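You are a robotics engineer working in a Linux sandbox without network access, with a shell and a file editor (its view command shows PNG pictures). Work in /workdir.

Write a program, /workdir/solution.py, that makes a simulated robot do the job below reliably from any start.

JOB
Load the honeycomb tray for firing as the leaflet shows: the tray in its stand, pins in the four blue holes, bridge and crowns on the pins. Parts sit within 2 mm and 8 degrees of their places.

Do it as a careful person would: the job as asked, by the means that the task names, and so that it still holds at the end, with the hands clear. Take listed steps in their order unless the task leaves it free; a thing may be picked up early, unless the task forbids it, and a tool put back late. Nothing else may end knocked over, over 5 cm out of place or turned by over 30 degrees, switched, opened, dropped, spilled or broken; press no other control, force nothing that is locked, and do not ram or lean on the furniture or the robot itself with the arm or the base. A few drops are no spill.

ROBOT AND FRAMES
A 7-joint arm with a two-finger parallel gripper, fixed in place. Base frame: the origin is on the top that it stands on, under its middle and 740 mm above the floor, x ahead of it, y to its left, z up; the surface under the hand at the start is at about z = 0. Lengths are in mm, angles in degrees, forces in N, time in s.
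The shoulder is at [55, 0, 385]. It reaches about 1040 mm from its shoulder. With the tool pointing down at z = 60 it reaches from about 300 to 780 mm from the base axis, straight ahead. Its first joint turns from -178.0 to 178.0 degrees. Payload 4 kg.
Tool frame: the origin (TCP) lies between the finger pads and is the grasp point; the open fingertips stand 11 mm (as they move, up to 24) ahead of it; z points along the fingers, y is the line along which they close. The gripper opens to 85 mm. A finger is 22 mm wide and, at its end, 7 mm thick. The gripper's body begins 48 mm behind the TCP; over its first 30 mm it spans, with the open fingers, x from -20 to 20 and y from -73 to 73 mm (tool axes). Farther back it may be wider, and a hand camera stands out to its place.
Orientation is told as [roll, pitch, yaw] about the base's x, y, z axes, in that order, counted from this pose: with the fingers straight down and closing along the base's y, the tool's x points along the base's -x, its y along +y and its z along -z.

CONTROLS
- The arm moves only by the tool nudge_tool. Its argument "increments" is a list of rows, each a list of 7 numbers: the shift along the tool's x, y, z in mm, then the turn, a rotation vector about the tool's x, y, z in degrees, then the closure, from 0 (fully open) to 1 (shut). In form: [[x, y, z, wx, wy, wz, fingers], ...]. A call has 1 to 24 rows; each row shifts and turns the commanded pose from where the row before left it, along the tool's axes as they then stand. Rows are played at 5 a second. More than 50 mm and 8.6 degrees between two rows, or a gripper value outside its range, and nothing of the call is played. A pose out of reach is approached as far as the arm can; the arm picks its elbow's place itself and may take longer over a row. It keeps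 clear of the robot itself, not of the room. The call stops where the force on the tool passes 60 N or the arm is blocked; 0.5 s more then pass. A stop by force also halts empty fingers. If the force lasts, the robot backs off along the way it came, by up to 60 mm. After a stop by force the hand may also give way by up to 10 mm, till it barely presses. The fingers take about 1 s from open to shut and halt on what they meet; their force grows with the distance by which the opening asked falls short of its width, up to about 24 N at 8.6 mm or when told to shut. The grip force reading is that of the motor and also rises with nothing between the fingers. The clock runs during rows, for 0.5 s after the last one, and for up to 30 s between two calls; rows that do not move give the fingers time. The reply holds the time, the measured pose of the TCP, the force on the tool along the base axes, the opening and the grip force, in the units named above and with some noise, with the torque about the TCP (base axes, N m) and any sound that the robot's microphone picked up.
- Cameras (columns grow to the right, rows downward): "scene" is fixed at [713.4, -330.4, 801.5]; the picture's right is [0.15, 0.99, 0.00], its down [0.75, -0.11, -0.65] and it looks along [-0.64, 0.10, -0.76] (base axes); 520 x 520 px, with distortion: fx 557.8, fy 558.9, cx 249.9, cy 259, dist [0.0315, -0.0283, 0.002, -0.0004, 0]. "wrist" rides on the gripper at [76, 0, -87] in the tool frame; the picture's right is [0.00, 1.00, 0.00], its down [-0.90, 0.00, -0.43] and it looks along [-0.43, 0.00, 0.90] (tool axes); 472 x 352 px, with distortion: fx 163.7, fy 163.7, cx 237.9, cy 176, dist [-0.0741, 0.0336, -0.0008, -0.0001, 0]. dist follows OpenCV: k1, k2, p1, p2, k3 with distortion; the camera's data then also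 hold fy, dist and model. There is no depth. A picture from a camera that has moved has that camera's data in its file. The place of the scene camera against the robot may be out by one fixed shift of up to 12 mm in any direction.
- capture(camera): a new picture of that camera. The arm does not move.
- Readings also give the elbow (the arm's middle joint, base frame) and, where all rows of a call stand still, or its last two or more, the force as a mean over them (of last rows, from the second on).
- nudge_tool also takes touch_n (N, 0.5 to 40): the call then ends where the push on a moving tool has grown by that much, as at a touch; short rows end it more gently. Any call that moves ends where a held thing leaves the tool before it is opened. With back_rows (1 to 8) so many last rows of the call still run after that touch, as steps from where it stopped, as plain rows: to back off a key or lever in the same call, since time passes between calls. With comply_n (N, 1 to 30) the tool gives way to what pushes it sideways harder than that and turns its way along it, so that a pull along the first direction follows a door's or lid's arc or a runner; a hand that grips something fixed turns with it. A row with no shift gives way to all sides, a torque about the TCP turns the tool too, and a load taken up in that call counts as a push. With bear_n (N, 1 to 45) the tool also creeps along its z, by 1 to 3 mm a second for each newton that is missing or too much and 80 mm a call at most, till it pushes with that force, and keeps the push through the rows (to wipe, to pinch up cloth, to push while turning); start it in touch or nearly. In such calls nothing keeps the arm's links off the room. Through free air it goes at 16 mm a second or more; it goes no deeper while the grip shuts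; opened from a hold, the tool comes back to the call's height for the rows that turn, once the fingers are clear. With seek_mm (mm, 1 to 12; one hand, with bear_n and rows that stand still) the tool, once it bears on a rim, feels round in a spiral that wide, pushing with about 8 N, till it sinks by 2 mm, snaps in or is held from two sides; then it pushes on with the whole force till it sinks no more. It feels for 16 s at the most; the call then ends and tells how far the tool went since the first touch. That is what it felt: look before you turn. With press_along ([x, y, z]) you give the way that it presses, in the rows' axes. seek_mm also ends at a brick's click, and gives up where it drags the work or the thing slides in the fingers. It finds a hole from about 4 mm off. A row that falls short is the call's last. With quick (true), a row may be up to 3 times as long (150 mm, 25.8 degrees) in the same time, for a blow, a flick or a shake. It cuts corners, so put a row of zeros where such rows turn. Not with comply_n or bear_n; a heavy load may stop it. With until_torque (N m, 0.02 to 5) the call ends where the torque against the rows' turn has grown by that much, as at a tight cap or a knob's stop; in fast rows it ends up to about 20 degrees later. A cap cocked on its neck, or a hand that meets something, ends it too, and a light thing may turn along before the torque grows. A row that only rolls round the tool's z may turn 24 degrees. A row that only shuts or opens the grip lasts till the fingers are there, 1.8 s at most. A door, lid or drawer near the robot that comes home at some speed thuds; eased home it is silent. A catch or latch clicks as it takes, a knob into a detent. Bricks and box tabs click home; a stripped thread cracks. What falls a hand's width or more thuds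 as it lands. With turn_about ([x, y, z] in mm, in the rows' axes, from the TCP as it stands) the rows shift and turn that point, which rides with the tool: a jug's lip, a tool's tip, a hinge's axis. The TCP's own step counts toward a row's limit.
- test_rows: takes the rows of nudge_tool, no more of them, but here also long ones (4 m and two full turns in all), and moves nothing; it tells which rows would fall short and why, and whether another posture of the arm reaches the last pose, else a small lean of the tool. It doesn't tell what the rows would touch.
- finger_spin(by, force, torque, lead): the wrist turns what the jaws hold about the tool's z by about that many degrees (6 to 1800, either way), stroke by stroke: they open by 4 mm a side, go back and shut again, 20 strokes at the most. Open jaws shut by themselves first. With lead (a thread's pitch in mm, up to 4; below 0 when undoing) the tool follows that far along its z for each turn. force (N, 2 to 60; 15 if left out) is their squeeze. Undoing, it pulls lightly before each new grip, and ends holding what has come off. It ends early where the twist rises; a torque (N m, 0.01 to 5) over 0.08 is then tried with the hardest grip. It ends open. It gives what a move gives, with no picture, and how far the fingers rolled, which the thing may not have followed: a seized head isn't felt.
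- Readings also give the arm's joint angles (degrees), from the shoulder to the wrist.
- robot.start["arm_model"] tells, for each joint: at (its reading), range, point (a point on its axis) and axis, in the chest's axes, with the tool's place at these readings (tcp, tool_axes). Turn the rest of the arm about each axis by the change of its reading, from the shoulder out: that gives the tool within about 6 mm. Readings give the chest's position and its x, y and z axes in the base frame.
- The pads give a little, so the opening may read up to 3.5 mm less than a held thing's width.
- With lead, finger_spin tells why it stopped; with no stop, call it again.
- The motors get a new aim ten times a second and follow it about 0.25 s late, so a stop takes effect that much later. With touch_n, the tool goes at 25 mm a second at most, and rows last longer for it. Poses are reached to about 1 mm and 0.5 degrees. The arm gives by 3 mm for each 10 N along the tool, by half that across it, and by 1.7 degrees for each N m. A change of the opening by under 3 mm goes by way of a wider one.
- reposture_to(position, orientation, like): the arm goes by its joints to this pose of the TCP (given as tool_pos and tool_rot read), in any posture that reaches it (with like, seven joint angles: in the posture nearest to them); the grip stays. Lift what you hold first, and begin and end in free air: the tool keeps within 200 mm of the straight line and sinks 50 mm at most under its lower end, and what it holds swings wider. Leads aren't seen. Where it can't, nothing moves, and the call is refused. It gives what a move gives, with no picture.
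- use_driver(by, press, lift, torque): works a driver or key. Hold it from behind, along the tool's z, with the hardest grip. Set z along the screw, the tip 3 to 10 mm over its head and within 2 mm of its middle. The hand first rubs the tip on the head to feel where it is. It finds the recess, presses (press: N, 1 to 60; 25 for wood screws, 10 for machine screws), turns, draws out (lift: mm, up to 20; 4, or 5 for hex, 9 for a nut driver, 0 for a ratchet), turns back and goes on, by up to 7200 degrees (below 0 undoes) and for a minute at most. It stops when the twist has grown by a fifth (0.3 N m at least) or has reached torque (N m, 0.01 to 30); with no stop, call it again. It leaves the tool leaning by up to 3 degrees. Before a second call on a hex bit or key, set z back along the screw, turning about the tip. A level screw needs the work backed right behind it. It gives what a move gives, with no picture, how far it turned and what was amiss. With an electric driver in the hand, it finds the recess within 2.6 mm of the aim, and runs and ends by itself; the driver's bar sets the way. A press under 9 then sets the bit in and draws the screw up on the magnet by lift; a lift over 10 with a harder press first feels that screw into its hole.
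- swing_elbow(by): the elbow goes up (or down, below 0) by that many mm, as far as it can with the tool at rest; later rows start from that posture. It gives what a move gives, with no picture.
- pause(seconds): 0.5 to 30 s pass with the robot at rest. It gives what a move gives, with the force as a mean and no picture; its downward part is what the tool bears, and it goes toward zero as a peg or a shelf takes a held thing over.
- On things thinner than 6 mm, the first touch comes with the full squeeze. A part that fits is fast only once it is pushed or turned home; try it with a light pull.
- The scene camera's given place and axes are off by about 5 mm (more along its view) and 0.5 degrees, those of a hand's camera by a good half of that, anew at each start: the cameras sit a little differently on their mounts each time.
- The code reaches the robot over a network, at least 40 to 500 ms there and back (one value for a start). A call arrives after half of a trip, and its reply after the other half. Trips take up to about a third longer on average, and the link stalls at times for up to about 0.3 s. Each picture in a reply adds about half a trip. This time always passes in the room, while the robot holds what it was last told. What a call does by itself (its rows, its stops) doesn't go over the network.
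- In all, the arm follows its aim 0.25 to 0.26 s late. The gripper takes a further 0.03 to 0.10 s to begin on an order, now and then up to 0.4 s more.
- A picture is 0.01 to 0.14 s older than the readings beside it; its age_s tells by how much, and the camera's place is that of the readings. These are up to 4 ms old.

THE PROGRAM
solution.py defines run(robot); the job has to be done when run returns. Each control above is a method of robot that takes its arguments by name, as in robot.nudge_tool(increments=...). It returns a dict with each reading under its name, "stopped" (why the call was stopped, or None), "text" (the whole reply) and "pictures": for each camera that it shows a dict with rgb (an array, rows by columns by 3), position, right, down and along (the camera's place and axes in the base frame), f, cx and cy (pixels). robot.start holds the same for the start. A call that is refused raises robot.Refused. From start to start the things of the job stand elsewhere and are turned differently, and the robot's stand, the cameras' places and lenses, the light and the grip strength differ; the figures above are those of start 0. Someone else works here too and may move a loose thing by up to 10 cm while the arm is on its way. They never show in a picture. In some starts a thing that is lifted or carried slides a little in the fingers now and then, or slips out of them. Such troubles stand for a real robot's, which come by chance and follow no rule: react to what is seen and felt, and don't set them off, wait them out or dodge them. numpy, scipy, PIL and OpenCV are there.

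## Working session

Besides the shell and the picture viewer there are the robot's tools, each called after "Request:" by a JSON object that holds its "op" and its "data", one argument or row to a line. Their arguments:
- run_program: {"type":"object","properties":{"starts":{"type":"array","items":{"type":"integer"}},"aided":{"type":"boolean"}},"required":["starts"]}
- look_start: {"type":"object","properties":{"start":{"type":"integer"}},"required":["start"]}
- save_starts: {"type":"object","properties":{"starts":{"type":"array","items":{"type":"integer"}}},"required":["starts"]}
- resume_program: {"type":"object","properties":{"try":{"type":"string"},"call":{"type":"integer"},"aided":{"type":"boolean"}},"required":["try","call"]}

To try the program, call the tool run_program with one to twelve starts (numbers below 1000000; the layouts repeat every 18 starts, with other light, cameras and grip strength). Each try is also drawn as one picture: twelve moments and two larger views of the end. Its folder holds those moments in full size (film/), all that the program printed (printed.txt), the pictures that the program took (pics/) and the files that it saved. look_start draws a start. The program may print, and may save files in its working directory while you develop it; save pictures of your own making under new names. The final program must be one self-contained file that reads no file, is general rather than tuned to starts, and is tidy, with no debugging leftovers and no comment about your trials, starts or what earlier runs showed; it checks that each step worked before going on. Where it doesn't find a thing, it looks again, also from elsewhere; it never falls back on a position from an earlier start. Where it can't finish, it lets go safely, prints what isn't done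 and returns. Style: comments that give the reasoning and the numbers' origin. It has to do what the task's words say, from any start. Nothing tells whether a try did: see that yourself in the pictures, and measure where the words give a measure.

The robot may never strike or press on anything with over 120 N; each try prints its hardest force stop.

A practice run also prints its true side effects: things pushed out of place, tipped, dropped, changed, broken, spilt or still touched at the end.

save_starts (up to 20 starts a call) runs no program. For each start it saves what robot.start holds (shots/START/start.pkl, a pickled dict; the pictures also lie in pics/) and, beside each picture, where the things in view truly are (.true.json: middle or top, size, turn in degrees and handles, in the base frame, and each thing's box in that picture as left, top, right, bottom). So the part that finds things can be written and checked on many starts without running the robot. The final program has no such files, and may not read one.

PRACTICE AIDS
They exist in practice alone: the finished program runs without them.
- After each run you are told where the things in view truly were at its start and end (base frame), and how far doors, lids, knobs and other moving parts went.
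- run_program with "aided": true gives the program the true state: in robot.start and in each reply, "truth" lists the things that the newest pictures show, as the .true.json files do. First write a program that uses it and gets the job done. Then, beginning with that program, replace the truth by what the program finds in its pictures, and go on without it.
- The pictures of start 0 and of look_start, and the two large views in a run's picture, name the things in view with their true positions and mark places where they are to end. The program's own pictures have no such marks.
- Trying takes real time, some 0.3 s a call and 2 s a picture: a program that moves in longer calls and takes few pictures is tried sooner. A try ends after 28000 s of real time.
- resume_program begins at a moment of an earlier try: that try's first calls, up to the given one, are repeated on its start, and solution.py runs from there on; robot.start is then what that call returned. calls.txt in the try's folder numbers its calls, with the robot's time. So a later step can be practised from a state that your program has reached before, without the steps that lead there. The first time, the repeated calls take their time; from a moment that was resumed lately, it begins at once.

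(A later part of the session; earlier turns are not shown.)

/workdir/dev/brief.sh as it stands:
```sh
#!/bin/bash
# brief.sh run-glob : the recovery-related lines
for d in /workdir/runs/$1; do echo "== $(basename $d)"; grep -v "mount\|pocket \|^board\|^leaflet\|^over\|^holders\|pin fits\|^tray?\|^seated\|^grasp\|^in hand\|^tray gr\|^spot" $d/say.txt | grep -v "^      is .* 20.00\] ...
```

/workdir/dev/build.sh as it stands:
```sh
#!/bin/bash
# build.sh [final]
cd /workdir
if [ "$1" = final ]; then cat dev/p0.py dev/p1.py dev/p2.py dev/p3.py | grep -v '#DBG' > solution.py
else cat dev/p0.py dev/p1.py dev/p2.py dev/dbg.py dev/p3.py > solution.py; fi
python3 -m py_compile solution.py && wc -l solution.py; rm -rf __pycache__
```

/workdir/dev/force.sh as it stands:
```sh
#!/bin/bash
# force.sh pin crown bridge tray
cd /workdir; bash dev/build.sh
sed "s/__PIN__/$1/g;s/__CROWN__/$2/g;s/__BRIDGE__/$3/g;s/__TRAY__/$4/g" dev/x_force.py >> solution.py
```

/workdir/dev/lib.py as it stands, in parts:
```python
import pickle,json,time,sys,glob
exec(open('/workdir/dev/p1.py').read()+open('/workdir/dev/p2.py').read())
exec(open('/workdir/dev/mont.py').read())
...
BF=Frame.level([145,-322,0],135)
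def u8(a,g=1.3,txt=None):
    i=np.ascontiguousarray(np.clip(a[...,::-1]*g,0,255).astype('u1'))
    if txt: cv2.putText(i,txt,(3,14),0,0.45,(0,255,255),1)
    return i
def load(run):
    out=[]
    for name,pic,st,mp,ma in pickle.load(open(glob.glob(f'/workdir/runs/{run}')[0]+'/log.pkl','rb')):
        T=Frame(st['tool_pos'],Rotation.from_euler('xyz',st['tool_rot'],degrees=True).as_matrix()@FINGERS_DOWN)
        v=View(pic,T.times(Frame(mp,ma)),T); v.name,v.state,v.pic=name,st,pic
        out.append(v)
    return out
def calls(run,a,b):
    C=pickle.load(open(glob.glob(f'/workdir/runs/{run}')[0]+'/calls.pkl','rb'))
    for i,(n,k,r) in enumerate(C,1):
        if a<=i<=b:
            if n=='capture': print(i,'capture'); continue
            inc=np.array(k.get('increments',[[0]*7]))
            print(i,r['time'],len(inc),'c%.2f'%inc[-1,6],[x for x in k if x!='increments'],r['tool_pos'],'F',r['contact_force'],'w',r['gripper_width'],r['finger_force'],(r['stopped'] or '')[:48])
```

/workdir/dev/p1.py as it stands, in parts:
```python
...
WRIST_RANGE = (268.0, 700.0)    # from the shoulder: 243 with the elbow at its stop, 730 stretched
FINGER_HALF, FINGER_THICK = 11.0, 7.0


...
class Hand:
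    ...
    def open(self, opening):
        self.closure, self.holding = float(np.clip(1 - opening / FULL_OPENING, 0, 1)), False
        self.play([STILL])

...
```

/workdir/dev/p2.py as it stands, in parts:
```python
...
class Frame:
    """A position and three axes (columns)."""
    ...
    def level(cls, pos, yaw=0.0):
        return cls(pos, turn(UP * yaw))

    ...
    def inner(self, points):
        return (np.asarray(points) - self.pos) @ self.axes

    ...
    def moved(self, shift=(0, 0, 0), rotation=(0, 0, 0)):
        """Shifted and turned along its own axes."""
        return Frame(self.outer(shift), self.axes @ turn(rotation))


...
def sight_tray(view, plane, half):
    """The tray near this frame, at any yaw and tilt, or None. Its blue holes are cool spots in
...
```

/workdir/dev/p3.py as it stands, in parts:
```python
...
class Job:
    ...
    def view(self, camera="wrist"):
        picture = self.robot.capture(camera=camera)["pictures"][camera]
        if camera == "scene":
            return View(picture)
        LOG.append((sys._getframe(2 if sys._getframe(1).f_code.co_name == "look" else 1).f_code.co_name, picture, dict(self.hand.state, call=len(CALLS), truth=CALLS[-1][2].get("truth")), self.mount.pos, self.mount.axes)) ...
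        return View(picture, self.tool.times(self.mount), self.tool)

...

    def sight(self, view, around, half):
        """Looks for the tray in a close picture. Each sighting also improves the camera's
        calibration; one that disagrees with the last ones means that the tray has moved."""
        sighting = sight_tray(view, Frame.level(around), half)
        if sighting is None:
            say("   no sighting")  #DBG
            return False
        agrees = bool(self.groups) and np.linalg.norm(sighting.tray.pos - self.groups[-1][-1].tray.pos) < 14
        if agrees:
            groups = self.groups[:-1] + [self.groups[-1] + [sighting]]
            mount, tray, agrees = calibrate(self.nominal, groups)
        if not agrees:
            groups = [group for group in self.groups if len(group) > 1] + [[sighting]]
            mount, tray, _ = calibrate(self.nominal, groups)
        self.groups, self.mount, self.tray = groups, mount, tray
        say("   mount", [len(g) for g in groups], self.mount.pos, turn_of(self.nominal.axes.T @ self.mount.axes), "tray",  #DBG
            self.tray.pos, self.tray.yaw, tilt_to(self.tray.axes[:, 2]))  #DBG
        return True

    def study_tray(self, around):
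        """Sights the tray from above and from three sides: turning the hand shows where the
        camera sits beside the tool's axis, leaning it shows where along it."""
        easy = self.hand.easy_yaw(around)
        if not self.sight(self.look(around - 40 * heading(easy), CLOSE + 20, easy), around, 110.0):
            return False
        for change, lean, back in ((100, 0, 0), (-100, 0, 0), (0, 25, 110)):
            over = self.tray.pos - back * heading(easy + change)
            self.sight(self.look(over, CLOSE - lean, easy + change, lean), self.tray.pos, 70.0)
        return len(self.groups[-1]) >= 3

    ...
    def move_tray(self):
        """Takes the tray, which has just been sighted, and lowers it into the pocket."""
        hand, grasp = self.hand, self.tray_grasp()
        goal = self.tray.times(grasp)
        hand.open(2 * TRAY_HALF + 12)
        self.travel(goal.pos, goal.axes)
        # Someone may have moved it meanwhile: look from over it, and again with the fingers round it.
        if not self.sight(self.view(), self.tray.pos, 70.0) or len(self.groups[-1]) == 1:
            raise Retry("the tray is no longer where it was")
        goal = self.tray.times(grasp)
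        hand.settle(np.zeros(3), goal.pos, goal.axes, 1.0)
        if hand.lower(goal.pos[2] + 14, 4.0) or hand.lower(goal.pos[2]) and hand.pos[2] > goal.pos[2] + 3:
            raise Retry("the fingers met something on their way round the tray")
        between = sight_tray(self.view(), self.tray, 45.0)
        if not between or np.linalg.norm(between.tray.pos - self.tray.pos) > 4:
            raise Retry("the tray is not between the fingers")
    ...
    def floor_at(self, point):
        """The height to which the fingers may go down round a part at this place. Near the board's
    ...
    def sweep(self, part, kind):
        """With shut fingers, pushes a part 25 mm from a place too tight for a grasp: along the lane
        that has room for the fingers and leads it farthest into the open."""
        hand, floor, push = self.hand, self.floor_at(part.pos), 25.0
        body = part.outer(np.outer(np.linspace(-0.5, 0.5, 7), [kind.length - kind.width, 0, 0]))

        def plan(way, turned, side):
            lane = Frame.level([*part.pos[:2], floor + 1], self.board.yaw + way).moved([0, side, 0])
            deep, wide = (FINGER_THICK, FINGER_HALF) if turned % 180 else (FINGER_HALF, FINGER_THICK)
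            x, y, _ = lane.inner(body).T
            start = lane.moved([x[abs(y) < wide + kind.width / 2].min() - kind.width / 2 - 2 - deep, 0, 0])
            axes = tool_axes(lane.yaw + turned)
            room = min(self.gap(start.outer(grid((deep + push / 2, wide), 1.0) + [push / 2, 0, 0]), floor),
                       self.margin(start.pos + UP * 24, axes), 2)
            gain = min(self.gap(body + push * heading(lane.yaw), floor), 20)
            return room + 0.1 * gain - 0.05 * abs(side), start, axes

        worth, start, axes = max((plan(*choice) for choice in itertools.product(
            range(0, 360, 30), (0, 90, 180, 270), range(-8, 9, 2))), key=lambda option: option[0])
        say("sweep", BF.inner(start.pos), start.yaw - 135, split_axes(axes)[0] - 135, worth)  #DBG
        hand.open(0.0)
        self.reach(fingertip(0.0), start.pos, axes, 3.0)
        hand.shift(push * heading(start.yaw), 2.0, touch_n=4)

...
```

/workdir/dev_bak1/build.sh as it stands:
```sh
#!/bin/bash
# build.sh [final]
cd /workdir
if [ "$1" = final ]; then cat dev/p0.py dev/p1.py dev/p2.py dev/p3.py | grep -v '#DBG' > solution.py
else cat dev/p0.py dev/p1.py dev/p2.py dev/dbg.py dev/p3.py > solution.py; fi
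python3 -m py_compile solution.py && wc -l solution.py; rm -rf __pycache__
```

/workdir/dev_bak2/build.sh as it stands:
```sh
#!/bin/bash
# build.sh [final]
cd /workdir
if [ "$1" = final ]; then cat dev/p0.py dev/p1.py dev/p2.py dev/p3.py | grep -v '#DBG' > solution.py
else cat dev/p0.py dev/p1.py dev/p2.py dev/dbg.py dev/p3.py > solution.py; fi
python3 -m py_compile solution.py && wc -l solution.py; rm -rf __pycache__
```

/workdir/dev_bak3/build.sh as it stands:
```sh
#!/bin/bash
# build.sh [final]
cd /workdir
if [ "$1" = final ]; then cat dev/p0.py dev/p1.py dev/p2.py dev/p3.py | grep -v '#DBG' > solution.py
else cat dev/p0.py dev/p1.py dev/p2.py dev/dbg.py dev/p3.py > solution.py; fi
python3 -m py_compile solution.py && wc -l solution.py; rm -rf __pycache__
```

Request:
{"op": "run_program", "data": {
  "starts": [55,56,57,58,59,60],
  "aided": true
}}

```text
start 55: the program ran to its end; ended at 458 s after 256 calls; force stops 0; side effects: none; picture: runs/024_start55/film.png
truly, at the start (base frame, mm): honeycomb tray middle [358.0, -341.0, 7.0], turned -13.0 degrees; firing pin middle [226.0, -452.0, 20.0], turned -45.0 degrees; firing pin middle [204.0, -430.0, 20.0], turned -45.0 degrees; firing pin middle [249.0, -475.0, 20.0], turned -45.0 degrees; unglazed crown middle [57.0, -283.0, 19.0], turned 135.0 degrees; unglazed crown middle [29.0, -254.0, 19.0], turned 135.0 degrees; porcelain bridge middle [85.0, -226.0, 19.0], turned 135.0 degrees; leaflet middle [-138.0, -420.0, 133.0], turned 141.0 degrees; steel tray stand middle [145.0, -322.0, 16.0], turned 135.0 degrees; firing board middle [145.0, -322.0, 10.0], turned 135.0 degrees
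truly, at the end (base frame, mm): honeycomb tray middle [145.0, -322.0, 29.0], turned 135.0 degrees; unglazed crown middle [146.0, -301.0, 51.0], turned 134.0 degrees; unglazed crown middle [167.0, -322.0, 51.0], turned 134.0 degrees; porcelain bridge middle [134.0, -333.0, 51.0], turned 136.0 degrees; steel tray stand middle [145.0, -322.0, 16.0], turned 135.0 degrees; firing board middle [145.0, -322.0, 10.0], turned 135.0 degrees; leaflet middle [-138.0, -420.0, 133.0], turned 141.0 degrees
retry: dropped
retry: dropped

start 56: the program ran to its end; ended at 1089 s after 539 calls; force stops 0; side effects: none; picture: runs/024_start56/film.png
truly, at the start (base frame, mm): honeycomb tray middle [212.0, -525.0, 10.0], turned 37.0 degrees; firing pin middle [226.0, -452.0, 20.0], turned -45.0 degrees; firing pin middle [204.0, -430.0, 20.0], turned -45.0 degrees; firing pin middle [181.0, -407.0, 20.0], turned -45.0 degrees; firing pin middle [249.0, -475.0, 20.0], turned -45.0 degrees; unglazed crown middle [57.0, -283.0, 19.0], turned 135.0 degrees; unglazed crown middle [29.0, -254.0, 19.0], turned 135.0 degrees; porcelain bridge middle [85.0, -226.0, 19.0], turned 135.0 degrees; steel tray stand middle [145.0, -322.0, 16.0], turned 135.0 degrees; firing board middle [145.0, -322.0, 10.0], turned 135.0 degrees; folded teal shirt middle [470.0, -652.0, 29.0], turned 136.0 degrees
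truly, at the end (base frame, mm): honeycomb tray middle [145.0, -322.0, 29.0], turned 135.0 degrees; firing pin middle [145.0, -301.0, 40.0], turned -45.0 degrees; unglazed crown middle [146.0, -301.0, 51.0], turned 135.0 degrees; unglazed crown middle [167.0, -322.0, 51.0], turned 135.0 degrees; porcelain bridge middle [135.0, -333.0, 51.0], turned 136.0 degrees; steel tray stand middle [145.0, -322.0, 16.0], turned 135.0 degrees; firing board middle [145.0, -322.0, 10.0], turned 135.0 degrees; leaflet middle [-74.0, -487.0, 133.0], turned 135.0 degrees
retry: dropped
retry: the tray is no longer where it was
retry: the tray is no longer where it was
retry: the tray is no longer where it was
retry: the tray is no longer where it was
retry: the tray is no longer where it was
retry: dropped
retry: the fingers closed to 0.0 mm instead of 4.8 mm
retry: the fingers had no room round a fallen pin
retry: the fingers closed to 0.0 mm instead of 4.8 mm
retry: the fingers had no room round a fallen pin
retry: it slipped out of the fingers
retry: dropped

start 57: the program ran to its end; ended at 1025 s after 619 calls; force stops 0; side effects: none; picture: runs/024_start57/film.png
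truly, at the start (base frame, mm): honeycomb tray middle [315.0, -431.0, 13.0], turned -8.0 degrees; firing pin middle [226.0, -452.0, 20.0], turned -45.0 degrees; firing pin middle [204.0, -430.0, 20.0], turned -45.0 degrees; firing pin middle [181.0, -407.0, 20.0], turned -45.0 degrees; firing pin middle [249.0, -475.0, 20.0], turned -45.0 degrees; unglazed crown middle [57.0, -283.0, 19.0], turned 135.0 degrees; unglazed crown middle [29.0, -254.0, 19.0], turned 135.0 degrees; porcelain bridge middle [85.0, -226.0, 19.0], turned 135.0 degrees; steel tray stand middle [145.0, -322.0, 16.0], turned 135.0 degrees; firing board middle [145.0, -322.0, 10.0], turned 135.0 degrees; leaflet middle [-117.0, -452.0, 133.0], turned 127.0 degrees
truly, at the end (base frame, mm): honeycomb tray middle [145.0, -322.0, 29.0], turned 135.0 degrees; firing pin middle [145.0, -301.0, 40.0], turned 100.0 degrees; firing pin middle [140.0, -339.0, 40.0], turned -8.0 degrees; firing pin middle [166.0, -322.0, 40.0], turned -61.0 degrees; unglazed crown middle [145.0, -301.0, 51.0], turned 135.0 degrees; unglazed crown middle [166.0, -322.0, 51.0], turned 135.0 degrees; porcelain bridge middle [134.0, -333.0, 51.0], turned 136.0 degrees; steel tray stand middle [145.0, -322.0, 16.0], turned 135.0 degrees; firing board middle [145.0, -322.0, 10.0], turned 135.0 degrees; leaflet middle [-117.0, -452.0, 133.0], turned 127.0 degrees
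retry: dropped
retry: dropped
retry: dropped
retry: it slipped out of the fingers
retry: it slipped out of the fingers
retry: it slipped out of the fingers
retry: dropped
retry: dropped
retry: it slipped out of the fingers

start 58: the program ran to its end; ended at 829 s after 444 calls; force stops 0; side effects: none; picture: runs/024_start58/film.png
truly, at the start (base frame, mm): honeycomb tray middle [199.0, -198.0, 7.0], turned -11.0 degrees; unglazed crown middle [57.0, -283.0, 19.0], turned 135.0 degrees; unglazed crown middle [29.0, -254.0, 19.0], turned 135.0 degrees; porcelain bridge middle [85.0, -226.0, 19.0], turned 135.0 degrees; steel tray stand middle [145.0, -322.0, 16.0], turned 135.0 degrees; firing board middle [145.0, -322.0, 10.0], turned 135.0 degrees; leaflet middle [-48.0, -476.0, 133.0], turned 147.0 degrees; folded teal shirt middle [470.0, -652.0, 29.0], turned 136.0 degrees; folded teal shirt middle [467.0, -659.0, 9.0], turned 134.0 degrees
truly, at the end (base frame, mm): honeycomb tray middle [146.0, -322.0, 29.0], turned 135.0 degrees; unglazed crown middle [146.0, -301.0, 51.0], turned 134.0 degrees; unglazed crown middle [167.0, -322.0, 51.0], turned 135.0 degrees; porcelain bridge middle [135.0, -332.0, 51.0], turned 136.0 degrees; steel tray stand middle [145.0, -322.0, 16.0], turned 135.0 degrees; firing board middle [145.0, -322.0, 10.0], turned 135.0 degrees; leaflet middle [-48.0, -476.0, 133.0], turned 147.0 degrees
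retry: dropped
retry: dropped
retry: the fingers closed to 0.0 mm instead of 4.8 mm
retry: the fingers had no room round a fallen pin
retry: the fingers closed to 0.0 mm instead of 4.8 mm
retry: the fingers had no room round a fallen pin
retry: the fingers closed to 0.3 mm instead of 4.8 mm
retry: the fingers had no room round a fallen pin

start 59: the program ran to its end; ended at 473 s after 305 calls; force stops 0; side effects: none; picture: runs/024_start59/film.png
truly, at the start (base frame, mm): honeycomb tray middle [26.0, -378.0, 7.0], turned 66.0 degrees; firing pin middle [226.0, -453.0, 20.0], turned -45.0 degrees; firing pin middle [204.0, -430.0, 20.0], turned -45.0 degrees; firing pin middle [181.0, -407.0, 20.0], turned -45.0 degrees; firing pin middle [249.0, -475.0, 20.0], turned -45.0 degrees; unglazed crown middle [57.0, -283.0, 19.0], turned 135.0 degrees; unglazed crown middle [28.0, -254.0, 19.0], turned 135.0 degrees; porcelain bridge middle [85.0, -226.0, 19.0], turned 135.0 degrees; leaflet middle [-63.0, -513.0, 133.0], turned 138.0 degrees; steel tray stand middle [145.0, -322.0, 16.0], turned 135.0 degrees; firing board middle [145.0, -322.0, 10.0], turned 135.0 degrees
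truly, at the end (base frame, mm): honeycomb tray middle [146.0, -322.0, 29.0], turned 135.0 degrees; unglazed crown middle [146.0, -301.0, 51.0], turned 134.0 degrees; unglazed crown middle [167.0, -322.0, 51.0], turned 134.0 degrees; porcelain bridge middle [135.0, -333.0, 51.0], turned 137.0 degrees; steel tray stand middle [145.0, -322.0, 16.0], turned 135.0 degrees; firing board middle [145.0, -322.0, 10.0], turned 135.0 degrees; leaflet middle [-63.0, -513.0, 133.0], turned 138.0 degrees
retry: dropped
retry: dropped

start 60: the program ran to its end; ended at 509 s after 292 calls; force stops 0; side effects: none; picture: runs/024_start60/film.png
truly, at the start (base frame, mm): honeycomb tray middle [121.0, -442.0, 10.0], turned -143.0 degrees; firing pin middle [226.0, -452.0, 20.0], turned -45.0 degrees; firing pin middle [204.0, -430.0, 20.0], turned -45.0 degrees; firing pin middle [181.0, -407.0, 20.0], turned -45.0 degrees; firing pin middle [249.0, -475.0, 20.0], turned -45.0 degrees; unglazed crown middle [57.0, -283.0, 19.0], turned 135.0 degrees; unglazed crown middle [29.0, -254.0, 19.0], turned 135.0 degrees; porcelain bridge middle [85.0, -226.0, 19.0], turned 135.0 degrees; leaflet middle [-65.0, -493.0, 133.0], turned 130.0 degrees; steel tray stand middle [145.0, -322.0, 16.0], turned 135.0 degrees; firing board middle [145.0, -322.0, 10.0], turned 135.0 degrees
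truly, at the end (base frame, mm): honeycomb tray middle [146.0, -322.0, 29.0], turned 135.0 degrees; unglazed crown middle [146.0, -300.0, 51.0], turned 132.0 degrees; unglazed crown middle [168.0, -322.0, 51.0], turned 134.0 degrees; porcelain bridge middle [136.0, -332.0, 51.0], turned 136.0 degrees; steel tray stand middle [145.0, -322.0, 16.0], turned 135.0 degrees; firing board middle [145.0, -322.0, 10.0], turned 135.0 degrees; leaflet middle [-65.0, -493.0, 133.0], turned 130.0 degrees
retry: dropped
retry: dropped
```

```bash
cd /workdir; sed -n 1,75p runs/024_start56/say.txt | cut -c1-170 | grep -v "^board\|^leaflet\|pocket"
```

```text
tray? wrist [215.62 -533.13 16.00] 0.79
   mount [1] [76.10 -0.10 -87.60] [-0.00 -0.00 -0.00] tray [212.24 -530.25 22.39] 37.16 [5.25 -4.73 0.00]
   mount [2] [72.18 -0.47 -85.76] [-0.16 -0.05 -0.01] tray [211.54 -525.83 20.60] 37.29 [5.46 -4.25 0.00]
   mount [3] [72.88 -1.39 -85.82] [-0.45 0.22 -0.27] tray [211.39 -525.33 20.60] 37.60 [5.39 -3.67 0.00]
   mount [4] [72.79 -1.69 -82.12] [-0.42 0.19 -0.03] tray [211.30 -525.36 16.96] 37.40 [4.89 -4.44 0.00]
seated? None 6.61
holders [pin [[-85.75 34.83 32.00] [-117.86 34.63 32.00] [-150.03 34.63 32.00] [-181.94 34.45 32.00]]] [crown [[89.53 35.40 18.50] [130.44 35.18 18.50]]] [bridge [[110.37
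grasp [0 0] 9.70
   mount [5] [72.66 -1.72 -82.05] [-0.37 0.18 -0.00] tray [211.32 -525.35 16.94] 37.36 [4.83 -4.58 0.00]
tray gripped 55.80 36.50 [1.44 0.86 0.14] [1.10 0.70 1.50]
FORCED DROP tray 12 14
      is [-45.96 19.09 26.00] 112.00 33
RETRY dropped [145.10 -320.50 66.30] [0.99 -1.13 66.30]
   mount [5 1] [72.66 -1.72 -82.05] [-0.37 0.18 -0.00] tray [165.08 -371.20 33.82] 112.15 [30.70 12.66 -0.00]
   mount [5 2] [72.93 -1.55 -81.93] [-0.45 0.12 0.07] tray [164.86 -371.31 33.00] 112.14 [30.55 12.42 -0.00]
   mount [5 3] [73.33 -1.91 -81.77] [-0.57 0.25 0.03] tray [165.02 -371.20 32.73] 112.10 [30.41 12.39 -0.00]
   mount [5 4] [73.37 -1.96 -81.33] [-0.58 0.23 0.10] tray [164.98 -371.24 31.97] 112.08 [30.30 12.23 -0.00]
seated? [-49.35 21.20 -3.03] 32.68
grasp [0 0] 9.70
   no sighting
RETRY the tray is no longer where it was [167.50 -375.90 94.40] [-54.02 22.20 94.40]
   mount [5 5] [73.37 -1.87 -81.22] [-0.58 0.20 0.09] tray [164.98 -371.23 31.95] 112.04 [30.26 12.27 -0.00]
   mount [5 6] [73.22 -1.83 -81.36] [-0.53 0.19 0.05] tray [165.02 -371.27 31.98] 112.08 [30.08 12.22 -0.00]
   mount [5 7] [73.22 -1.74 -81.41] [-0.52 0.15 0.09] tray [165.02 -371.36 32.07] 112.00 [30.10 12.16 -0.00]
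   mount [5 8] [73.24 -1.75 -81.46] [-0.53 0.15 0.12] tray [165.01 -371.36 32.08] 111.98 [30.09 12.14 -0.00]
seated? [-49.45 21.27 -2.92] 32.45
grasp [0 0] 9.70
   no sighting
RETRY the tray is no longer where it was [167.20 -376.50 94.00] [-54.24 22.84 94.00]
   mount [5 9] [73.22 -1.76 -81.32] [-0.52 0.16 0.10] tray [165.01 -371.33 31.99] 111.99 [30.08 12.17 -0.00]
   mount [5 10] [73.30 -1.82 -81.28] [-0.54 0.19 0.10] tray [164.99 -371.35 31.97] 112.01 [30.10 12.22 -0.00]
   mount [5 11] [73.34 -1.89 -81.30] [-0.55 0.21 0.08] tray [165.00 -371.30 31.90] 112.03 [30.07 12.18 -0.00]
   mount [5 12] [73.34 -1.90 -81.27] [-0.55 0.20 0.09] tray [165.00 -371.30 31.85] 112.03 [30.07 12.16 -0.00]
seated? [-49.41 21.23 -3.15] 32.44
grasp [0 0] 9.70
   no sighting
RETRY the tray is no longer where it was [166.60 -375.70 94.90] [-53.25 22.70 94.90]
   mount [5 13] [73.35 -1.90 -81.23] [-0.55 0.21 0.08] tray [165.01 -371.30 31.84] 112.03 [30.05 12.18 -0.00]
   mount [5 14] [73.43 -1.99 -81.23] [-0.58 0.24 0.08] tray [165.01 -371.32 31.86] 112.06 [30.11 12.18 -0.00]
   mount [5 15] [73.49 -2.00 -81.22] [-0.60 0.24 0.09] tray [165.02 -371.31 31.84] 112.05 [30.12 12.18 -0.00]
   mount [5 16] [73.47 -2.01 -81.21] [-0.59 0.23 0.10] tray [165.01 -371.31 31.83] 112.03 [30.13 12.18 -0.00]
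seated? [-49.42 21.23 -3.17] 32.50
grasp [0 0] 9.70
   no sighting
RETRY the tray is no longer where it was [166.80 -376.20 95.00] [-53.74 22.91 95.00]
   mount [5 17] [73.50 -2.00 -81.23] [-0.60 0.23 0.10] tray [165.02 -371.32 31.87] 112.03 [30.11 12.19 -0.00]
   mount [5 18] [73.44 -1.92 -81.26] [-0.59 0.20 0.11] tray [165.02 -371.30 31.86] 112.01 [30.06 12.17 -0.00]
   mount [5 19] [73.43 -1.93 -81.27] [-0.58 0.20 0.13] tray [165.03 -371.31 31.87] 111.98 [30.05 12.14 -0.00]
   mount [5 20] [73.43 -1.95 -81.22] [-0.58 0.19 0.15] tray [165.02 -371.31 31.82] 111.95 [30.05 12.13 -0.00]
seated? [-49.43 21.22 -3.18] 32.41
grasp [0 0] 9.70
   no sighting
RETRY the tray is no longer where it was [167.50 -376.30 94.60] [-54.31 22.49 94.60]
   mount [5 21] [73.42 -1.93 -81.17] [-0.57 0.19 0.14] tray [165.03 -371.30 31.78] 111.96 [30.05 12.15 -0.00]
   mount [5 22] [73.35 -1.94 -81.21] [-0.55 0.19 0.15] tray [165.04 -371.30 31.80] 111.94 [30.02 12.17 -0.00]
   mount [5 23] [73.36 -1.96 -81.16] [-0.55 0.20 0.14] tray [165.04 -371.28 31.76] 111.95 [30.03 12.16 -0.00]
   mount [5 24] [73.38 -1.97 -81.14] [-0.56 0.19 0.16] tray [165.04 -371.28 31.71] 111.94 [30.02 12.14 -0.00]
seated? [-49.42 21.19 -3.29] 32.38
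grasp [0 0] 9.70
   mount [5 25] [73.31 -1.92 -81.02] [-0.54 0.18 0.14] tray [165.04 -371.28 31.62] 111.95 [30.03 12.17 -0.00]
tray gripped 55.80 36.80 [0.73 -0.96 1.20] [-0.30 0.00 0.40]
in hand [-0.06 0.20 10.92] [0.09 -0.24 11.18]
tray down [-0.07 -0.10 0.52] [0.40 -0.50 0.10]
   mount [5 25 1] [73.31 -1.92 -81.02] [-0.54 0.18 0.14] tray [145.25 -321.70 35.28] 135.55 [-0.09 -0.82 0.00]
   mount [5 25 2] [73.33 -1.92 -81.01] [-0.54 0.19 0.12] tray [145.02 -321.59 34.67] 135.83 [0.34 0.12 -0.00]
   mount [5 25 3] [73.39 -1.93 -80.98] [-0.56 0.19 0.13] tray [145.14 -321.53 34.63] 135.82 [0.31 0.28 -0.00]
   mount [5 25 4] [73.38 -1.92 -81.05] [-0.55 0.19 0.13] tray [145.13 -321.50 34.86] 135.83 [0.00 0.17 -0.00]
seated? [-0.17 0.01 -0.14] 0.17
inspect [0.00 0.00 0.00 0.00] [0.42 0.59 0.00] -0.06 0.07
pin [-85.98 34.50 32.00] [0.40 0.07 0.00] 0.00
```

```bash
cd /workdir; bash dev/brief.sh '024_start58' 120 | grep -v "^inspect\|^down\|^gripped\|^pin \[" | head -90
```

```text
== 024_start58
   elbow [-116.10 51.10 -44.50 119.30 63.00 37.60 72.10] [-87.70 -290.80 650.60]
  ! 20  out of reach, approached as far as the arm can: row 1
   elbow [-98.70 42.40 -17.80 120.00 32.70 22.40 99.50] [11.20 -277.60 697.40]
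FORCED DROP tray 14 19
      is [30.41 -50.20 25.00] 65.00 28
RETRY dropped [154.70 -294.70 70.30] [12.45 -26.16 70.30]
   no sighting
tray down [-0.04 -0.20 3.05] [-0.10 0.10 -0.10]
FORCED DROP pin 1 6
      is [-8.49 14.14 40.00] -45.00 0
      is [9.19 14.85 40.00] -45.00 0
RETRY dropped [207.20 -397.60 94.50] [-97.44 9.48 94.50]
   new -105 34.64 [-163.82 16.22 10.00] 96.09
   new -210 38.39 [-163.51 15.34 10.00] 96.07
bring [-163.51 15.34 6.00] 0 0 0 2.65 swing 0.00
   floor at [-163.49 14.95 9.04] [0.20 1.10 1.00]
RETRY the fingers closed to 0.0 mm instead of 4.8 mm [250.30 -449.00 34.60] [-164.26 15.34 34.60]
   new -105 36.21 [-164.21 16.20 10.00] 95.32
   new -210 39.31 [-163.68 15.41 10.00] 95.75
bring [-163.68 15.41 6.00] 0 0 0 2.70 swing 0.00
sweep [-165.68 37.20 7.00] -90.00 -90.00 3.90
RETRY the fingers had no room round a fallen pin [236.40 -465.10 32.80] [-165.82 36.56 32.80]
   new 0 12.74 [-58.09 -84.26 4.00] 64.64
   new -105 38.04 [-163.07 16.33 10.00] 96.45
   new -210 44.00 [-163.51 15.52 10.00] 97.36
bring [-163.51 15.52 6.00] 0 0 0 2.48 swing 0.00
   floor at [-164.19 14.99 9.04] [-0.20 0.30 -0.10]
RETRY the fingers closed to 0.0 mm instead of 4.8 mm [250.60 -449.30 34.90] [-164.69 15.34 34.90]
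   new 0 14.77 [-59.03 -84.27 4.00] 64.90
   new -105 34.53 [-163.26 16.13 10.00] 98.43
   new -210 45.60 [-164.41 16.21 10.00] 98.59
bring [-164.41 16.21 6.00] 0 0 0 2.51 swing 0.00
sweep [-143.57 19.00 7.00] -150.00 -150.00 3.60
RETRY the fingers had no room round a fallen pin [232.90 -436.10 30.50] [-142.84 18.53 30.50]
   new -105 35.46 [-164.37 16.02 10.00] 93.76
   new -210 41.94 [-163.96 15.75 10.00] 93.85
bring [-163.96 15.75 6.00] 0 0 0 2.62 swing 0.00
   floor at [-163.51 16.37 9.34] [-0.10 0.40 0.80]
RETRY the fingers closed to 0.3 mm instead of 4.8 mm [249.20 -449.70 34.70] [-163.98 16.62 34.70]
   new 0 6.76 [-73.32 221.65 4.00] -169.67
   new -105 36.08 [-165.71 13.38 10.00] 93.67
   new -210 46.07 [-166.63 14.14 10.00] 94.68
bring [-166.63 14.14 6.00] 0 0 0 4 swing 0.00
sweep [-146.35 16.62 7.00] -150.00 -150.00 3.60
RETRY the fingers had no room round a fallen pin [261.40 -444.30 30.70] [-168.79 4.17 30.70]
   new -210 37.15 [-185.25 3.99 10.00] 66.89
bring [-185.25 3.99 6.00] 0 0 0 4 swing 0.00
   laid [-0.05 -0.05 -0.31] [-0.10 -0.80 1.30]
on spot [1.46 0.20 2.40] -112.77 -112.77 [[157.00 90]]
   upright again [-56.00 43.70 12.20 100.10 -14.00 37.80 -36.50]
bridge [110.69 -25.13 18.50] [-0.16 0.26 0.00] 0.60
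crown [89.78 34.57 18.50] [0.68 -0.02 0.00] -10.48
crown [130.51 34.95 18.50] [-0.15 -0.04 0.00] 9.29
```

```bash
cd /workdir; cat dev/t_trace.py; grep -h "floor at" runs/02[0-4]*/say.txt | awk '{print $5}' | sort -n | tr '\n' ' '; python3 - <<'E'
exec(open('/workdir/dev/lib.py').read())
C=pickle.load(open(glob.glob('/workdir/runs/024_start58')[0]+'/calls.pkl','rb'))
last=None
for i,(n,k,r) in enumerate(C,1):
    for t in r.get('truth') or []:
        if 'pin' in t['name'] and t['tilt']>30:
            s=(tuple(np.round(BF.inner(t['centre']))),t['yaw'],t['tilt'])
            if s!=last and i<345: print(i,n,s,np.round(BF.inner(r['tool_pos']),1),r['gripper_width'])
            last=s
E
```

```text
exec(open('/workdir/dev/lib.py').read())
run,a,b,what=sys.argv[1],int(sys.argv[2]),int(sys.argv[3]),sys.argv[4]
C=pickle.load(open(glob.glob(f'/workdir/runs/{run}')[0]+'/calls.pkl','rb'))
for i,(n,k,r) in enumerate(C,1):
    if a<=i<=b:
        tr=[(np.round(BF.inner(t['centre']),1).tolist(),t['yaw'],t['tilt']) for t in r.get('truth') or [] if what in t['name']]
        if n=='capture': print(i,'capture',tr); continue
        inc=np.array(k.get('increments',[[0]*7]))
        print(i,r['time'],len(inc),'c%.2f'%inc[-1,6],[x[:4] for x in k if x!='increments'],np.round(BF.inner(r['tool_pos']),1),r['tool_rot'],'F',r['contact_force'],'w',r['gripper_width'],r['finger_force'],(r['stopped'] or '')[:20],tr)
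0.24] 0.34] 5.81] 5.83] 5.91] 5.94] 5.95] 5.96] 6.03] 6.04] 6.04] 6.04] 6.04] 6.04] 6.05] 6.05] 6.06] 6.06] 6.06] 6.10] 6.14] 6.14] 6.14] 6.14] 6.14] 6.14] 6.17] 6.24] 6.24] 6.24] 6.24] 6.24] 6.24] 6.24] 6.26] 6.26] 6.34] 6.34] 6.44] 6.44] 6.47] 6.54] 6.54] 8.33] 8.63] 9.04] 9.04] 9.04] 9.04] 9.24] 9.24] 9.34] 9.34] 9.44] 14.94] 14.94] 15.04] 15.04] 15.04] 15.34] 15.74] 22.20] 35.15] 35.24] 35.24] Traceback (most recent call last):
  File "<stdin>", line 8, in <module>
KeyError: 'tool_pos'
```

```bash
cd /workdir; python3 - <<'E'
exec(open('/workdir/dev/lib.py').read())
C=pickle.load(open(glob.glob('/workdir/runs/024_start58')[0]+'/calls.pkl','rb'))
last=None
for i,(n,k,r) in enumerate(C,1):
    if n=='capture': continue
    for t in r.get('truth') or []:
        if 'pin' in t['name'] and t['tilt']>30:
            s=(tuple(np.round(BF.inner(t['centre']))),t['yaw'],t['tilt'])
            if s!=last and i<345: print(i,n,np.round(BF.inner(t['centre']),1),s[1:],np.round(BF.inner(r['tool_pos']),1),r['gripper_width'])
            last=s
E
grep -B3 -A2 "floor at.* \(8\|9\)\.[0-9]*\]" runs/02[0-3]*/say.txt runs/024_start5[67]/say.txt| grep "bring\|floor\|RETRY\|gripped" | cut -c1-150
```

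```text
166 nudge_tool [-164.8   17.7    8. ] (6.0, 90) [-104.    34.    97.9] 20.2
185 nudge_tool [-165.5   15.6    9. ] (-174.0, 90) [-164.3   15.3   34.6] 0.0
186 nudge_tool [-164.8   17.7    8. ] (6.0, 90) [-163.6   15.1   33.6] 8.0
239 nudge_tool [-164.8   16.3    9. ] (2.0, 90) [-164.7   15.3   34.9] 0.0
240 nudge_tool [-164.8   17.7    8. ] (8.0, 90) [-164.3   15.3   34.2] 8.2
266 nudge_tool [-164.8   17.7    8. ] (3.0, 90) [-142.8   18.5   30.5] 0.0
294 nudge_tool [-164.8   17.7    8. ] (4.0, 90) [-164.    16.6   34.7] 0.3
295 nudge_tool [-167.6   14.8    8. ] (-176.0, 90) [-163.9   16.7   34.6] 8.0
321 nudge_tool [-185.3    5.7    8. ] (156.0, 90) [-168.8    4.2   30.7] 0.0
322 nudge_tool [-186.     6.4    8. ] (157.0, 90) [-168.6    4.3   30.6] 8.0
runs/020_start47/say.txt-bring [-167.39 21.57 6.00] 0 0 0 0.46 swing 0.00
runs/020_start47/say.txt:   floor at [247.96 -455.18 9.24] [-0.60 -0.60 0.70]
runs/020_start47/say.txt-RETRY the fingers closed to 0.0 mm instead of 4.8 mm [248.30 -455.30 34.40] [-167.30 21.21 34.40]
runs/020_start47/say.txt-bring [-167.15 21.25 6.00] 0 0 0 0.51 swing 0.00
runs/020_start47/say.txt:   floor at [247.90 -454.61 9.04] [0.20 -0.30 0.20]
runs/020_start47/say.txt-RETRY the fingers closed to 0.0 mm instead of 4.8 mm [248.40 -454.50 33.90] [-166.81 20.58 33.90]
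runs/020_start47/say.txt-bring [-167.01 18.13 6.00] 0 0 0 0.71 swing 0.00
runs/020_start47/say.txt:   floor at [249.95 -452.61 9.34] [0.30 0.30 0.90]
runs/020_start47/say.txt-RETRY the fingers closed to 0.0 mm instead of 4.8 mm [250.00 -452.60 34.30] [-166.59 18.10 34.30]
runs/022_start48/say.txt-bring [-86.91 10.38 6.00] 0 0 0 3.75 swing 0.00
runs/022_start48/say.txt:   floor at [-87.68 10.56 9.04] [0.20 0.00 1.80]
runs/022_start48/say.txt-RETRY the fingers closed to 0.0 mm instead of 4.8 mm [199.40 -391.50 34.70] [-87.61 10.68 34.70]
runs/022_start51/say.txt-bring [-50.71 -11.24 6.00] 270 8 0 -2.06 swing 0.00
runs/022_start51/say.txt:   floor at [-56.68 11.24 8.63] [1.50 -1.10 -0.30]
runs/022_start51/say.txt-RETRY the fingers had no room round a fallen pin [187.50 -359.40 34.90] [-56.50 -3.61 34.90]
runs/024_start56/say.txt-bring [-101.49 21.56 6.00] 0 0 0 0.61 swing 0.00
runs/024_start56/say.txt:   floor at [-100.55 22.20 9.24] [0.00 0.10 0.90]
runs/024_start56/say.txt-RETRY the fingers closed to 0.0 mm instead of 4.8 mm [200.70 -408.80 34.70] [-100.76 21.99 34.70]
runs/024_start56/say.txt-bring [-101.39 21.50 6.00] 0 0 0 0.76 swing 0.00
runs/024_start56/say.txt:   floor at [-101.74 20.98 9.44] [0.20 0.10 0.80]
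runs/024_start56/say.txt-RETRY the fingers closed to 0.0 mm instead of 4.8 mm [202.20 -408.90 34.70] [-101.89 21.00 34.70]
runs/024_start56/say.txt-bring [-100.12 21.57 6.00] 0 -4 0 1.62 swing 0.00
runs/024_start56/say.txt:   floor at [-102.53 45.68 8.33] [0.10 0.70 -0.30]
runs/024_start56/say.txt-RETRY the fingers had no room round a fallen pin [204.20 -408.20 33.00] [-102.81 19.09 33.00]
```

```bash
cd /workdir; python3 - <<'E'
exec(open('/workdir/dev/lib.py').read())
V=load('024_start58')
vs=[v for v in V if 165<v.state['call']<330 and v.name in('look_at_strip',)]
print([(v.state['call'],np.round(BF.inner(v.camera.pos))) for v in vs][:6])
ims=[]
for v in vs[1:3]:
    ims.append(u8(v.plan(BF.moved([-150,25,8]),(55,40),0.2),1.4))
cv2.imwrite('pics/a.png',np.hstack(ims))
E
```

```text
[(170, array([ -0.,  -2., 195.])), (173, array([-104.,    1.,  196.])), (176, array([103.,  -3., 194.])), (179, array([-208.,   -0.,  192.])), (190, array([  1.,  -1., 197.])), (197, array([  1.,  -1., 195.]))]
```

View /workdir/pics/a.png

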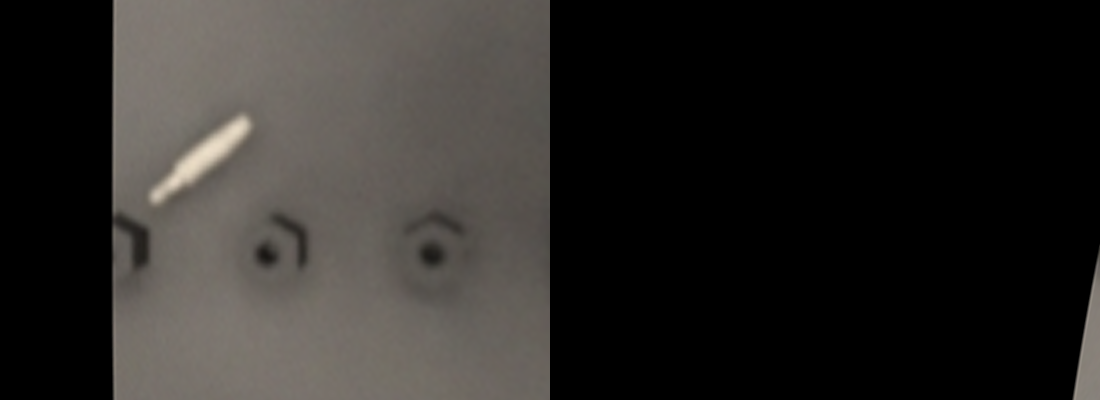

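```bash
cd /workdir; python3 - <<'E'
p=open('dev/p1.py').read()
p=p.replace("FINGER_HALF, FINGER_THICK = 11.0, 7.0\n","FINGER_HALF = 11.0      # half a finger's width\nFINGER_THICK = 12.0     # 7 mm at its very end, and thicker from 6 mm above that\n")
open('dev/p1.py','w').write(p)
p=open('dev/p3.py').read()
p=p.replace('''    def sight(self, view, around, half):
        """Looks for the tray in a close picture.''','''    def sight(self, view, plane, half):
        """Looks for the tray in a close picture.''')
p=p.replace("sighting = sight_tray(view, Frame.level(around), half)","sighting = sight_tray(view, plane, half)")
p=p.replace("CLOSE + 20, easy), around, 110.0)","CLOSE + 20, easy), Frame.level(around), 110.0)")
p=p.replace("easy + change, lean), self.tray.pos, 70.0)","easy + change, lean), self.tray, 70.0)")
p=p.replace("self.sight(self.view(), self.tray.pos, 70.0)","self.sight(self.view(), self.tray, 70.0)")
p=p.replace('pushes a part 25 mm from a place','pushes a part about 25 mm from a place').replace("self.floor_at(part.pos), 25.0","self.floor_at(part.pos), 30.0")
open('dev/p3.py','w').write(p)
E
grep -n "self.sight(\|FINGER_THICK" dev/p3.py; bash dev/brief.sh '024_start57' 120 | grep -v "^inspect\|^down\|^pin \[" | head -90; grep -h "upright again" runs/024*/say.txt
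```

```text
160:        if not self.sight(self.look(around - 40 * heading(easy), CLOSE + 20, easy), Frame.level(around), 110.0):
164:            self.sight(self.look(over, CLOSE - lean, easy + change, lean), self.tray, 70.0)
281:        if not self.sight(self.view(), self.tray, 70.0) or len(self.groups[-1]) == 1:
470:            deep, wide = (FINGER_THICK, FINGER_HALF) if turned % 180 else (FINGER_HALF, FINGER_THICK)
498:                                for y in (-side - FINGER_THICK, -side, side, side + FINGER_THICK)])
== 024_start57
FORCED DROP tray 9 19
      is [-114.55 -24.04 13.00] 52.00 0
RETRY dropped [220.50 -370.70 67.90] [-87.82 -18.95 67.90]
tray down [-0.09 -0.25 2.39] [0.50 0.50 -0.10]
gripped 4.60 33.80 [-0.33 0.42 33.20] [0.00 -0.70 -0.60] [[-45.00 0]]
FORCED DROP pin 5 6
      is [-70.00 4.95 8.00] -126.00 90
RETRY dropped [128.90 -326.40 95.50] [8.27 14.50 95.50]
   new -105 30.40 [-68.30 4.47 10.00] 144.53
bring [-68.30 4.47 6.00] 0 0 0 4 swing 0.00
   floor at [-68.51 3.71 6.24] [-0.30 0.60 0.80]
gripped 5.00 34.60 [-0.34 0.36 25.20] [0.80 0.60 1.10] [[-126.00 90]]
   laid [0.31 0.12 0.20] [-0.30 0.30 0.90]
on spot [-1.12 1.27 2.40] -35.23 -35.23 [[-125.00 90]]
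bring [-163.40 -16.66 6.00] 180 0 0 4 swing -69.77
   floor at [-163.17 -17.27 6.24] [-0.20 0.80 0.20]
gripped 4.60 33.90 [0.32 0.39 25.40] [0.10 0.10 -0.20] [[-125.00 90]]
   laid [0.31 -0.48 -0.30] [-0.10 -0.30 1.40]
on spot [0.23 0.20 2.40] -105.14 -105.14 [[165.00 90]]
gripped 4.70 34.10 [-4.27 -1.20 35.20] [-2.40 1.10 2.20] []
   upright again [-59.80 43.40 6.60 100.10 -7.70 37.00 -34.50]
gripped 4.90 34.60 [-0.23 0.73 33.39] [-1.20 -0.60 1.40] [[-45.00 0]]
FORCED DROP pin 0 3
      is [8.49 15.56 40.00] -117.00 0
      is [-119.50 67.18 8.00] 7.00 90
RETRY dropped [154.40 -360.90 94.90] [-34.15 20.86 94.90]
   new -105 34.92 [-117.75 66.22 10.00] 97.02
bring [-117.75 66.22 6.00] 0 0 0 4 swing 0.00
   floor at [-117.66 66.01 6.44] [-0.30 0.50 0.30]
gripped 4.60 33.70 [0.39 0.02 25.51] [0.30 -0.60 0.10] [[7.00 90]]
  ! 219 stopped in row 11: the held thing left the tool heard: thud
RETRY it slipped out of the fingers [270.50 -426.60 44.00] [-162.71 -14.78 44.00]
   new -210 32.04 [-169.94 -25.72 10.00] 97.10
bring [-169.94 -25.72 6.00] 0 0 0 4 swing 0.00
gripped 4.90 35.00 [-0.59 -0.33 24.10] [1.10 0.10 2.70] []
   laid [-0.28 0.10 0.00] [1.30 0.00 0.70]
on spot [1.76 0.34 2.40] -82.58 -82.58 [[-173.00 90]]
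bring [-164.04 -13.70 6.00] 180 0 0 4 swing -22.42
   floor at [-163.86 -13.59 6.44] [0.00 1.40 1.00]
gripped 4.80 34.10 [0.04 0.01 25.20] [-0.60 -0.50 0.50] [[-173.00 90]]
  ! 267 stopped in row 3: the held thing left the tool
RETRY it slipped out of the fingers [270.50 -427.30 94.20] [-163.20 -14.28 94.20]
   new -105 30.46 [-164.93 -15.74 10.00] 95.30
   new -210 29.65 [-164.59 -16.22 10.00] 94.34
on spot [1.72 2.51 2.40] -85.53 -85.53 [[-175.00 90]]
bring [-165.90 -14.82 6.00] 180 0 0 4 swing -19.47
   floor at [-166.24 -15.63 6.14] [-0.90 0.30 -0.30]
gripped 4.60 34.10 [0.26 0.93 25.10] [-0.10 -0.80 -0.20] [[-175.00 90]]
   laid [-0.16 0.31 -0.30] [0.00 0.40 0.10]
on spot [-0.40 0.32 2.40] -105.39 -105.39 [[165.00 90]]
gripped 5.30 34.20 [-4.73 -1.31 34.58] [-0.80 1.10 3.70] []
   upright again [-59.00 43.30 7.50 100.30 -8.50 36.70 -34.20]
  ! 328 stopped in row 3: it sank and bears again, or is held from two sides the tool went since the first touch: [0.0, 
seek [0.15 2.01 -4.28] [-1.10 0.10 -0.10]
gripped 4.70 33.90 [0.20 -0.48 33.50] [-0.10 -0.20 0.20] [[-45.00 0]]
RETRY it slipped out of the fingers [204.10 -430.40 95.10] [-118.44 34.86 95.10]
gripped 4.80 34.50 [0.01 -0.01 33.00] [-0.40 -0.40 0.30] [[-7.00 0]]
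FORCED DROP pin 1 5
      is [8.49 14.14 40.00] -117.00 0
      is [-85.56 14.85 8.00] 31.00 90
      is [-9.19 13.44 40.00] -8.00 0
RETRY dropped [168.60 -351.80 94.10] [-37.76 4.38 94.10]
   new -105 41.10 [-84.38 14.00 10.00] 121.15
bring [-84.38 14.00 6.00] 90 0 0 4 swing 0.00
gripped 24.80 37.30 [-0.75 0.91 23.90] [0.20 0.60 3.70] [[30.00 90]]
   laid [0.27 0.39 -0.10] [0.00 1.40 0.80]
on spot [-0.90 -0.83 2.40] -58.78 -58.78 [[31.00 90]]
bring [-161.69 -15.42 6.00] 180 0 0 4 swing -46.22
   floor at [-161.48 -15.47 6.24] [-0.80 -0.20 0.70]
gripped 4.90 33.30 [0.25 0.13 25.00] [0.20 0.20 0.20] [[31.00 90]]
   laid [0.14 -0.28 0.10] [0.00 -0.30 0.50]
on spot [0.20 -0.02 2.40] -105.10 -105.10 [[-15.00 90]]
gripped 5.20 34.20 [-4.47 1.60 34.84] [1.50 -1.20 3.70] []
   upright again [-59.90 43.60 6.50 99.80 -7.50 37.20 -34.50]
gripped 4.90 34.40 [-1.16 0.22 33.79] [-1.20 0.00 0.50] [[-45.00 0]]
FORCED DROP pin 6 6
      is [9.19 14.85 40.00] -117.00 0
      is [14.85 -16.26 40.00] 100.00 0
      is [-9.19 14.85 40.00] -8.00 0
      is [-70.71 -33.94 8.00] 80.00 90
RETRY dropped [167.20 -321.60 97.80] [-15.41 -15.98 97.80]
   new 0 14.24 [-65.41 -30.82 10.00] 174.02
   new -105 20.10 [-68.08 -33.35 10.00] 170.46
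bring [-68.08 -33.35 6.00] 0 0 0 4 swing 0.00
   floor at [-68.22 -33.28 6.04] [0.50 0.40 1.30]
gripped 5.00 33.90 [-0.37 -0.08 25.30] [0.80 -0.20 0.30] [[81.00 90]]
  ! 475 stopped in row 5: the held thing left the tool heard: thud
RETRY it slipped out of the fingers [271.80 -426.70 94.10] [-163.70 -15.63 94.10]
   new -105 26.55 [-171.68 -29.90 10.00] 179.50
   upright again [-54.70 41.40 10.70 105.70 -12.60 33.90 -31.90]
   upright again [-53.20 41.50 12.80 106.00 -15.30 34.00 -29.20]
   upright again [-59.80 43.40 6.60 100.10 -7.70 37.00 -34.50]
   upright again [-59.00 43.30 7.50 100.30 -8.50 36.70 -34.20]
   upright again [-59.90 43.60 6.50 99.80 -7.50 37.20 -34.50]
   upright again [-60.10 43.30 5.80 100.10 -6.30 36.80 -34.90]
   upright again [-56.00 43.70 12.20 100.10 -14.00 37.80 -36.50]
   upright again [-59.60 43.00 6.60 101.00 -7.40 36.50 -33.40]
   upright again [-52.30 41.50 15.10 106.10 -17.70 34.80 -41.00]
```

```bash
cd /workdir; bash dev/force.sh 0.1 0.5 0.7 0
```

```text
1421 solution.py
```

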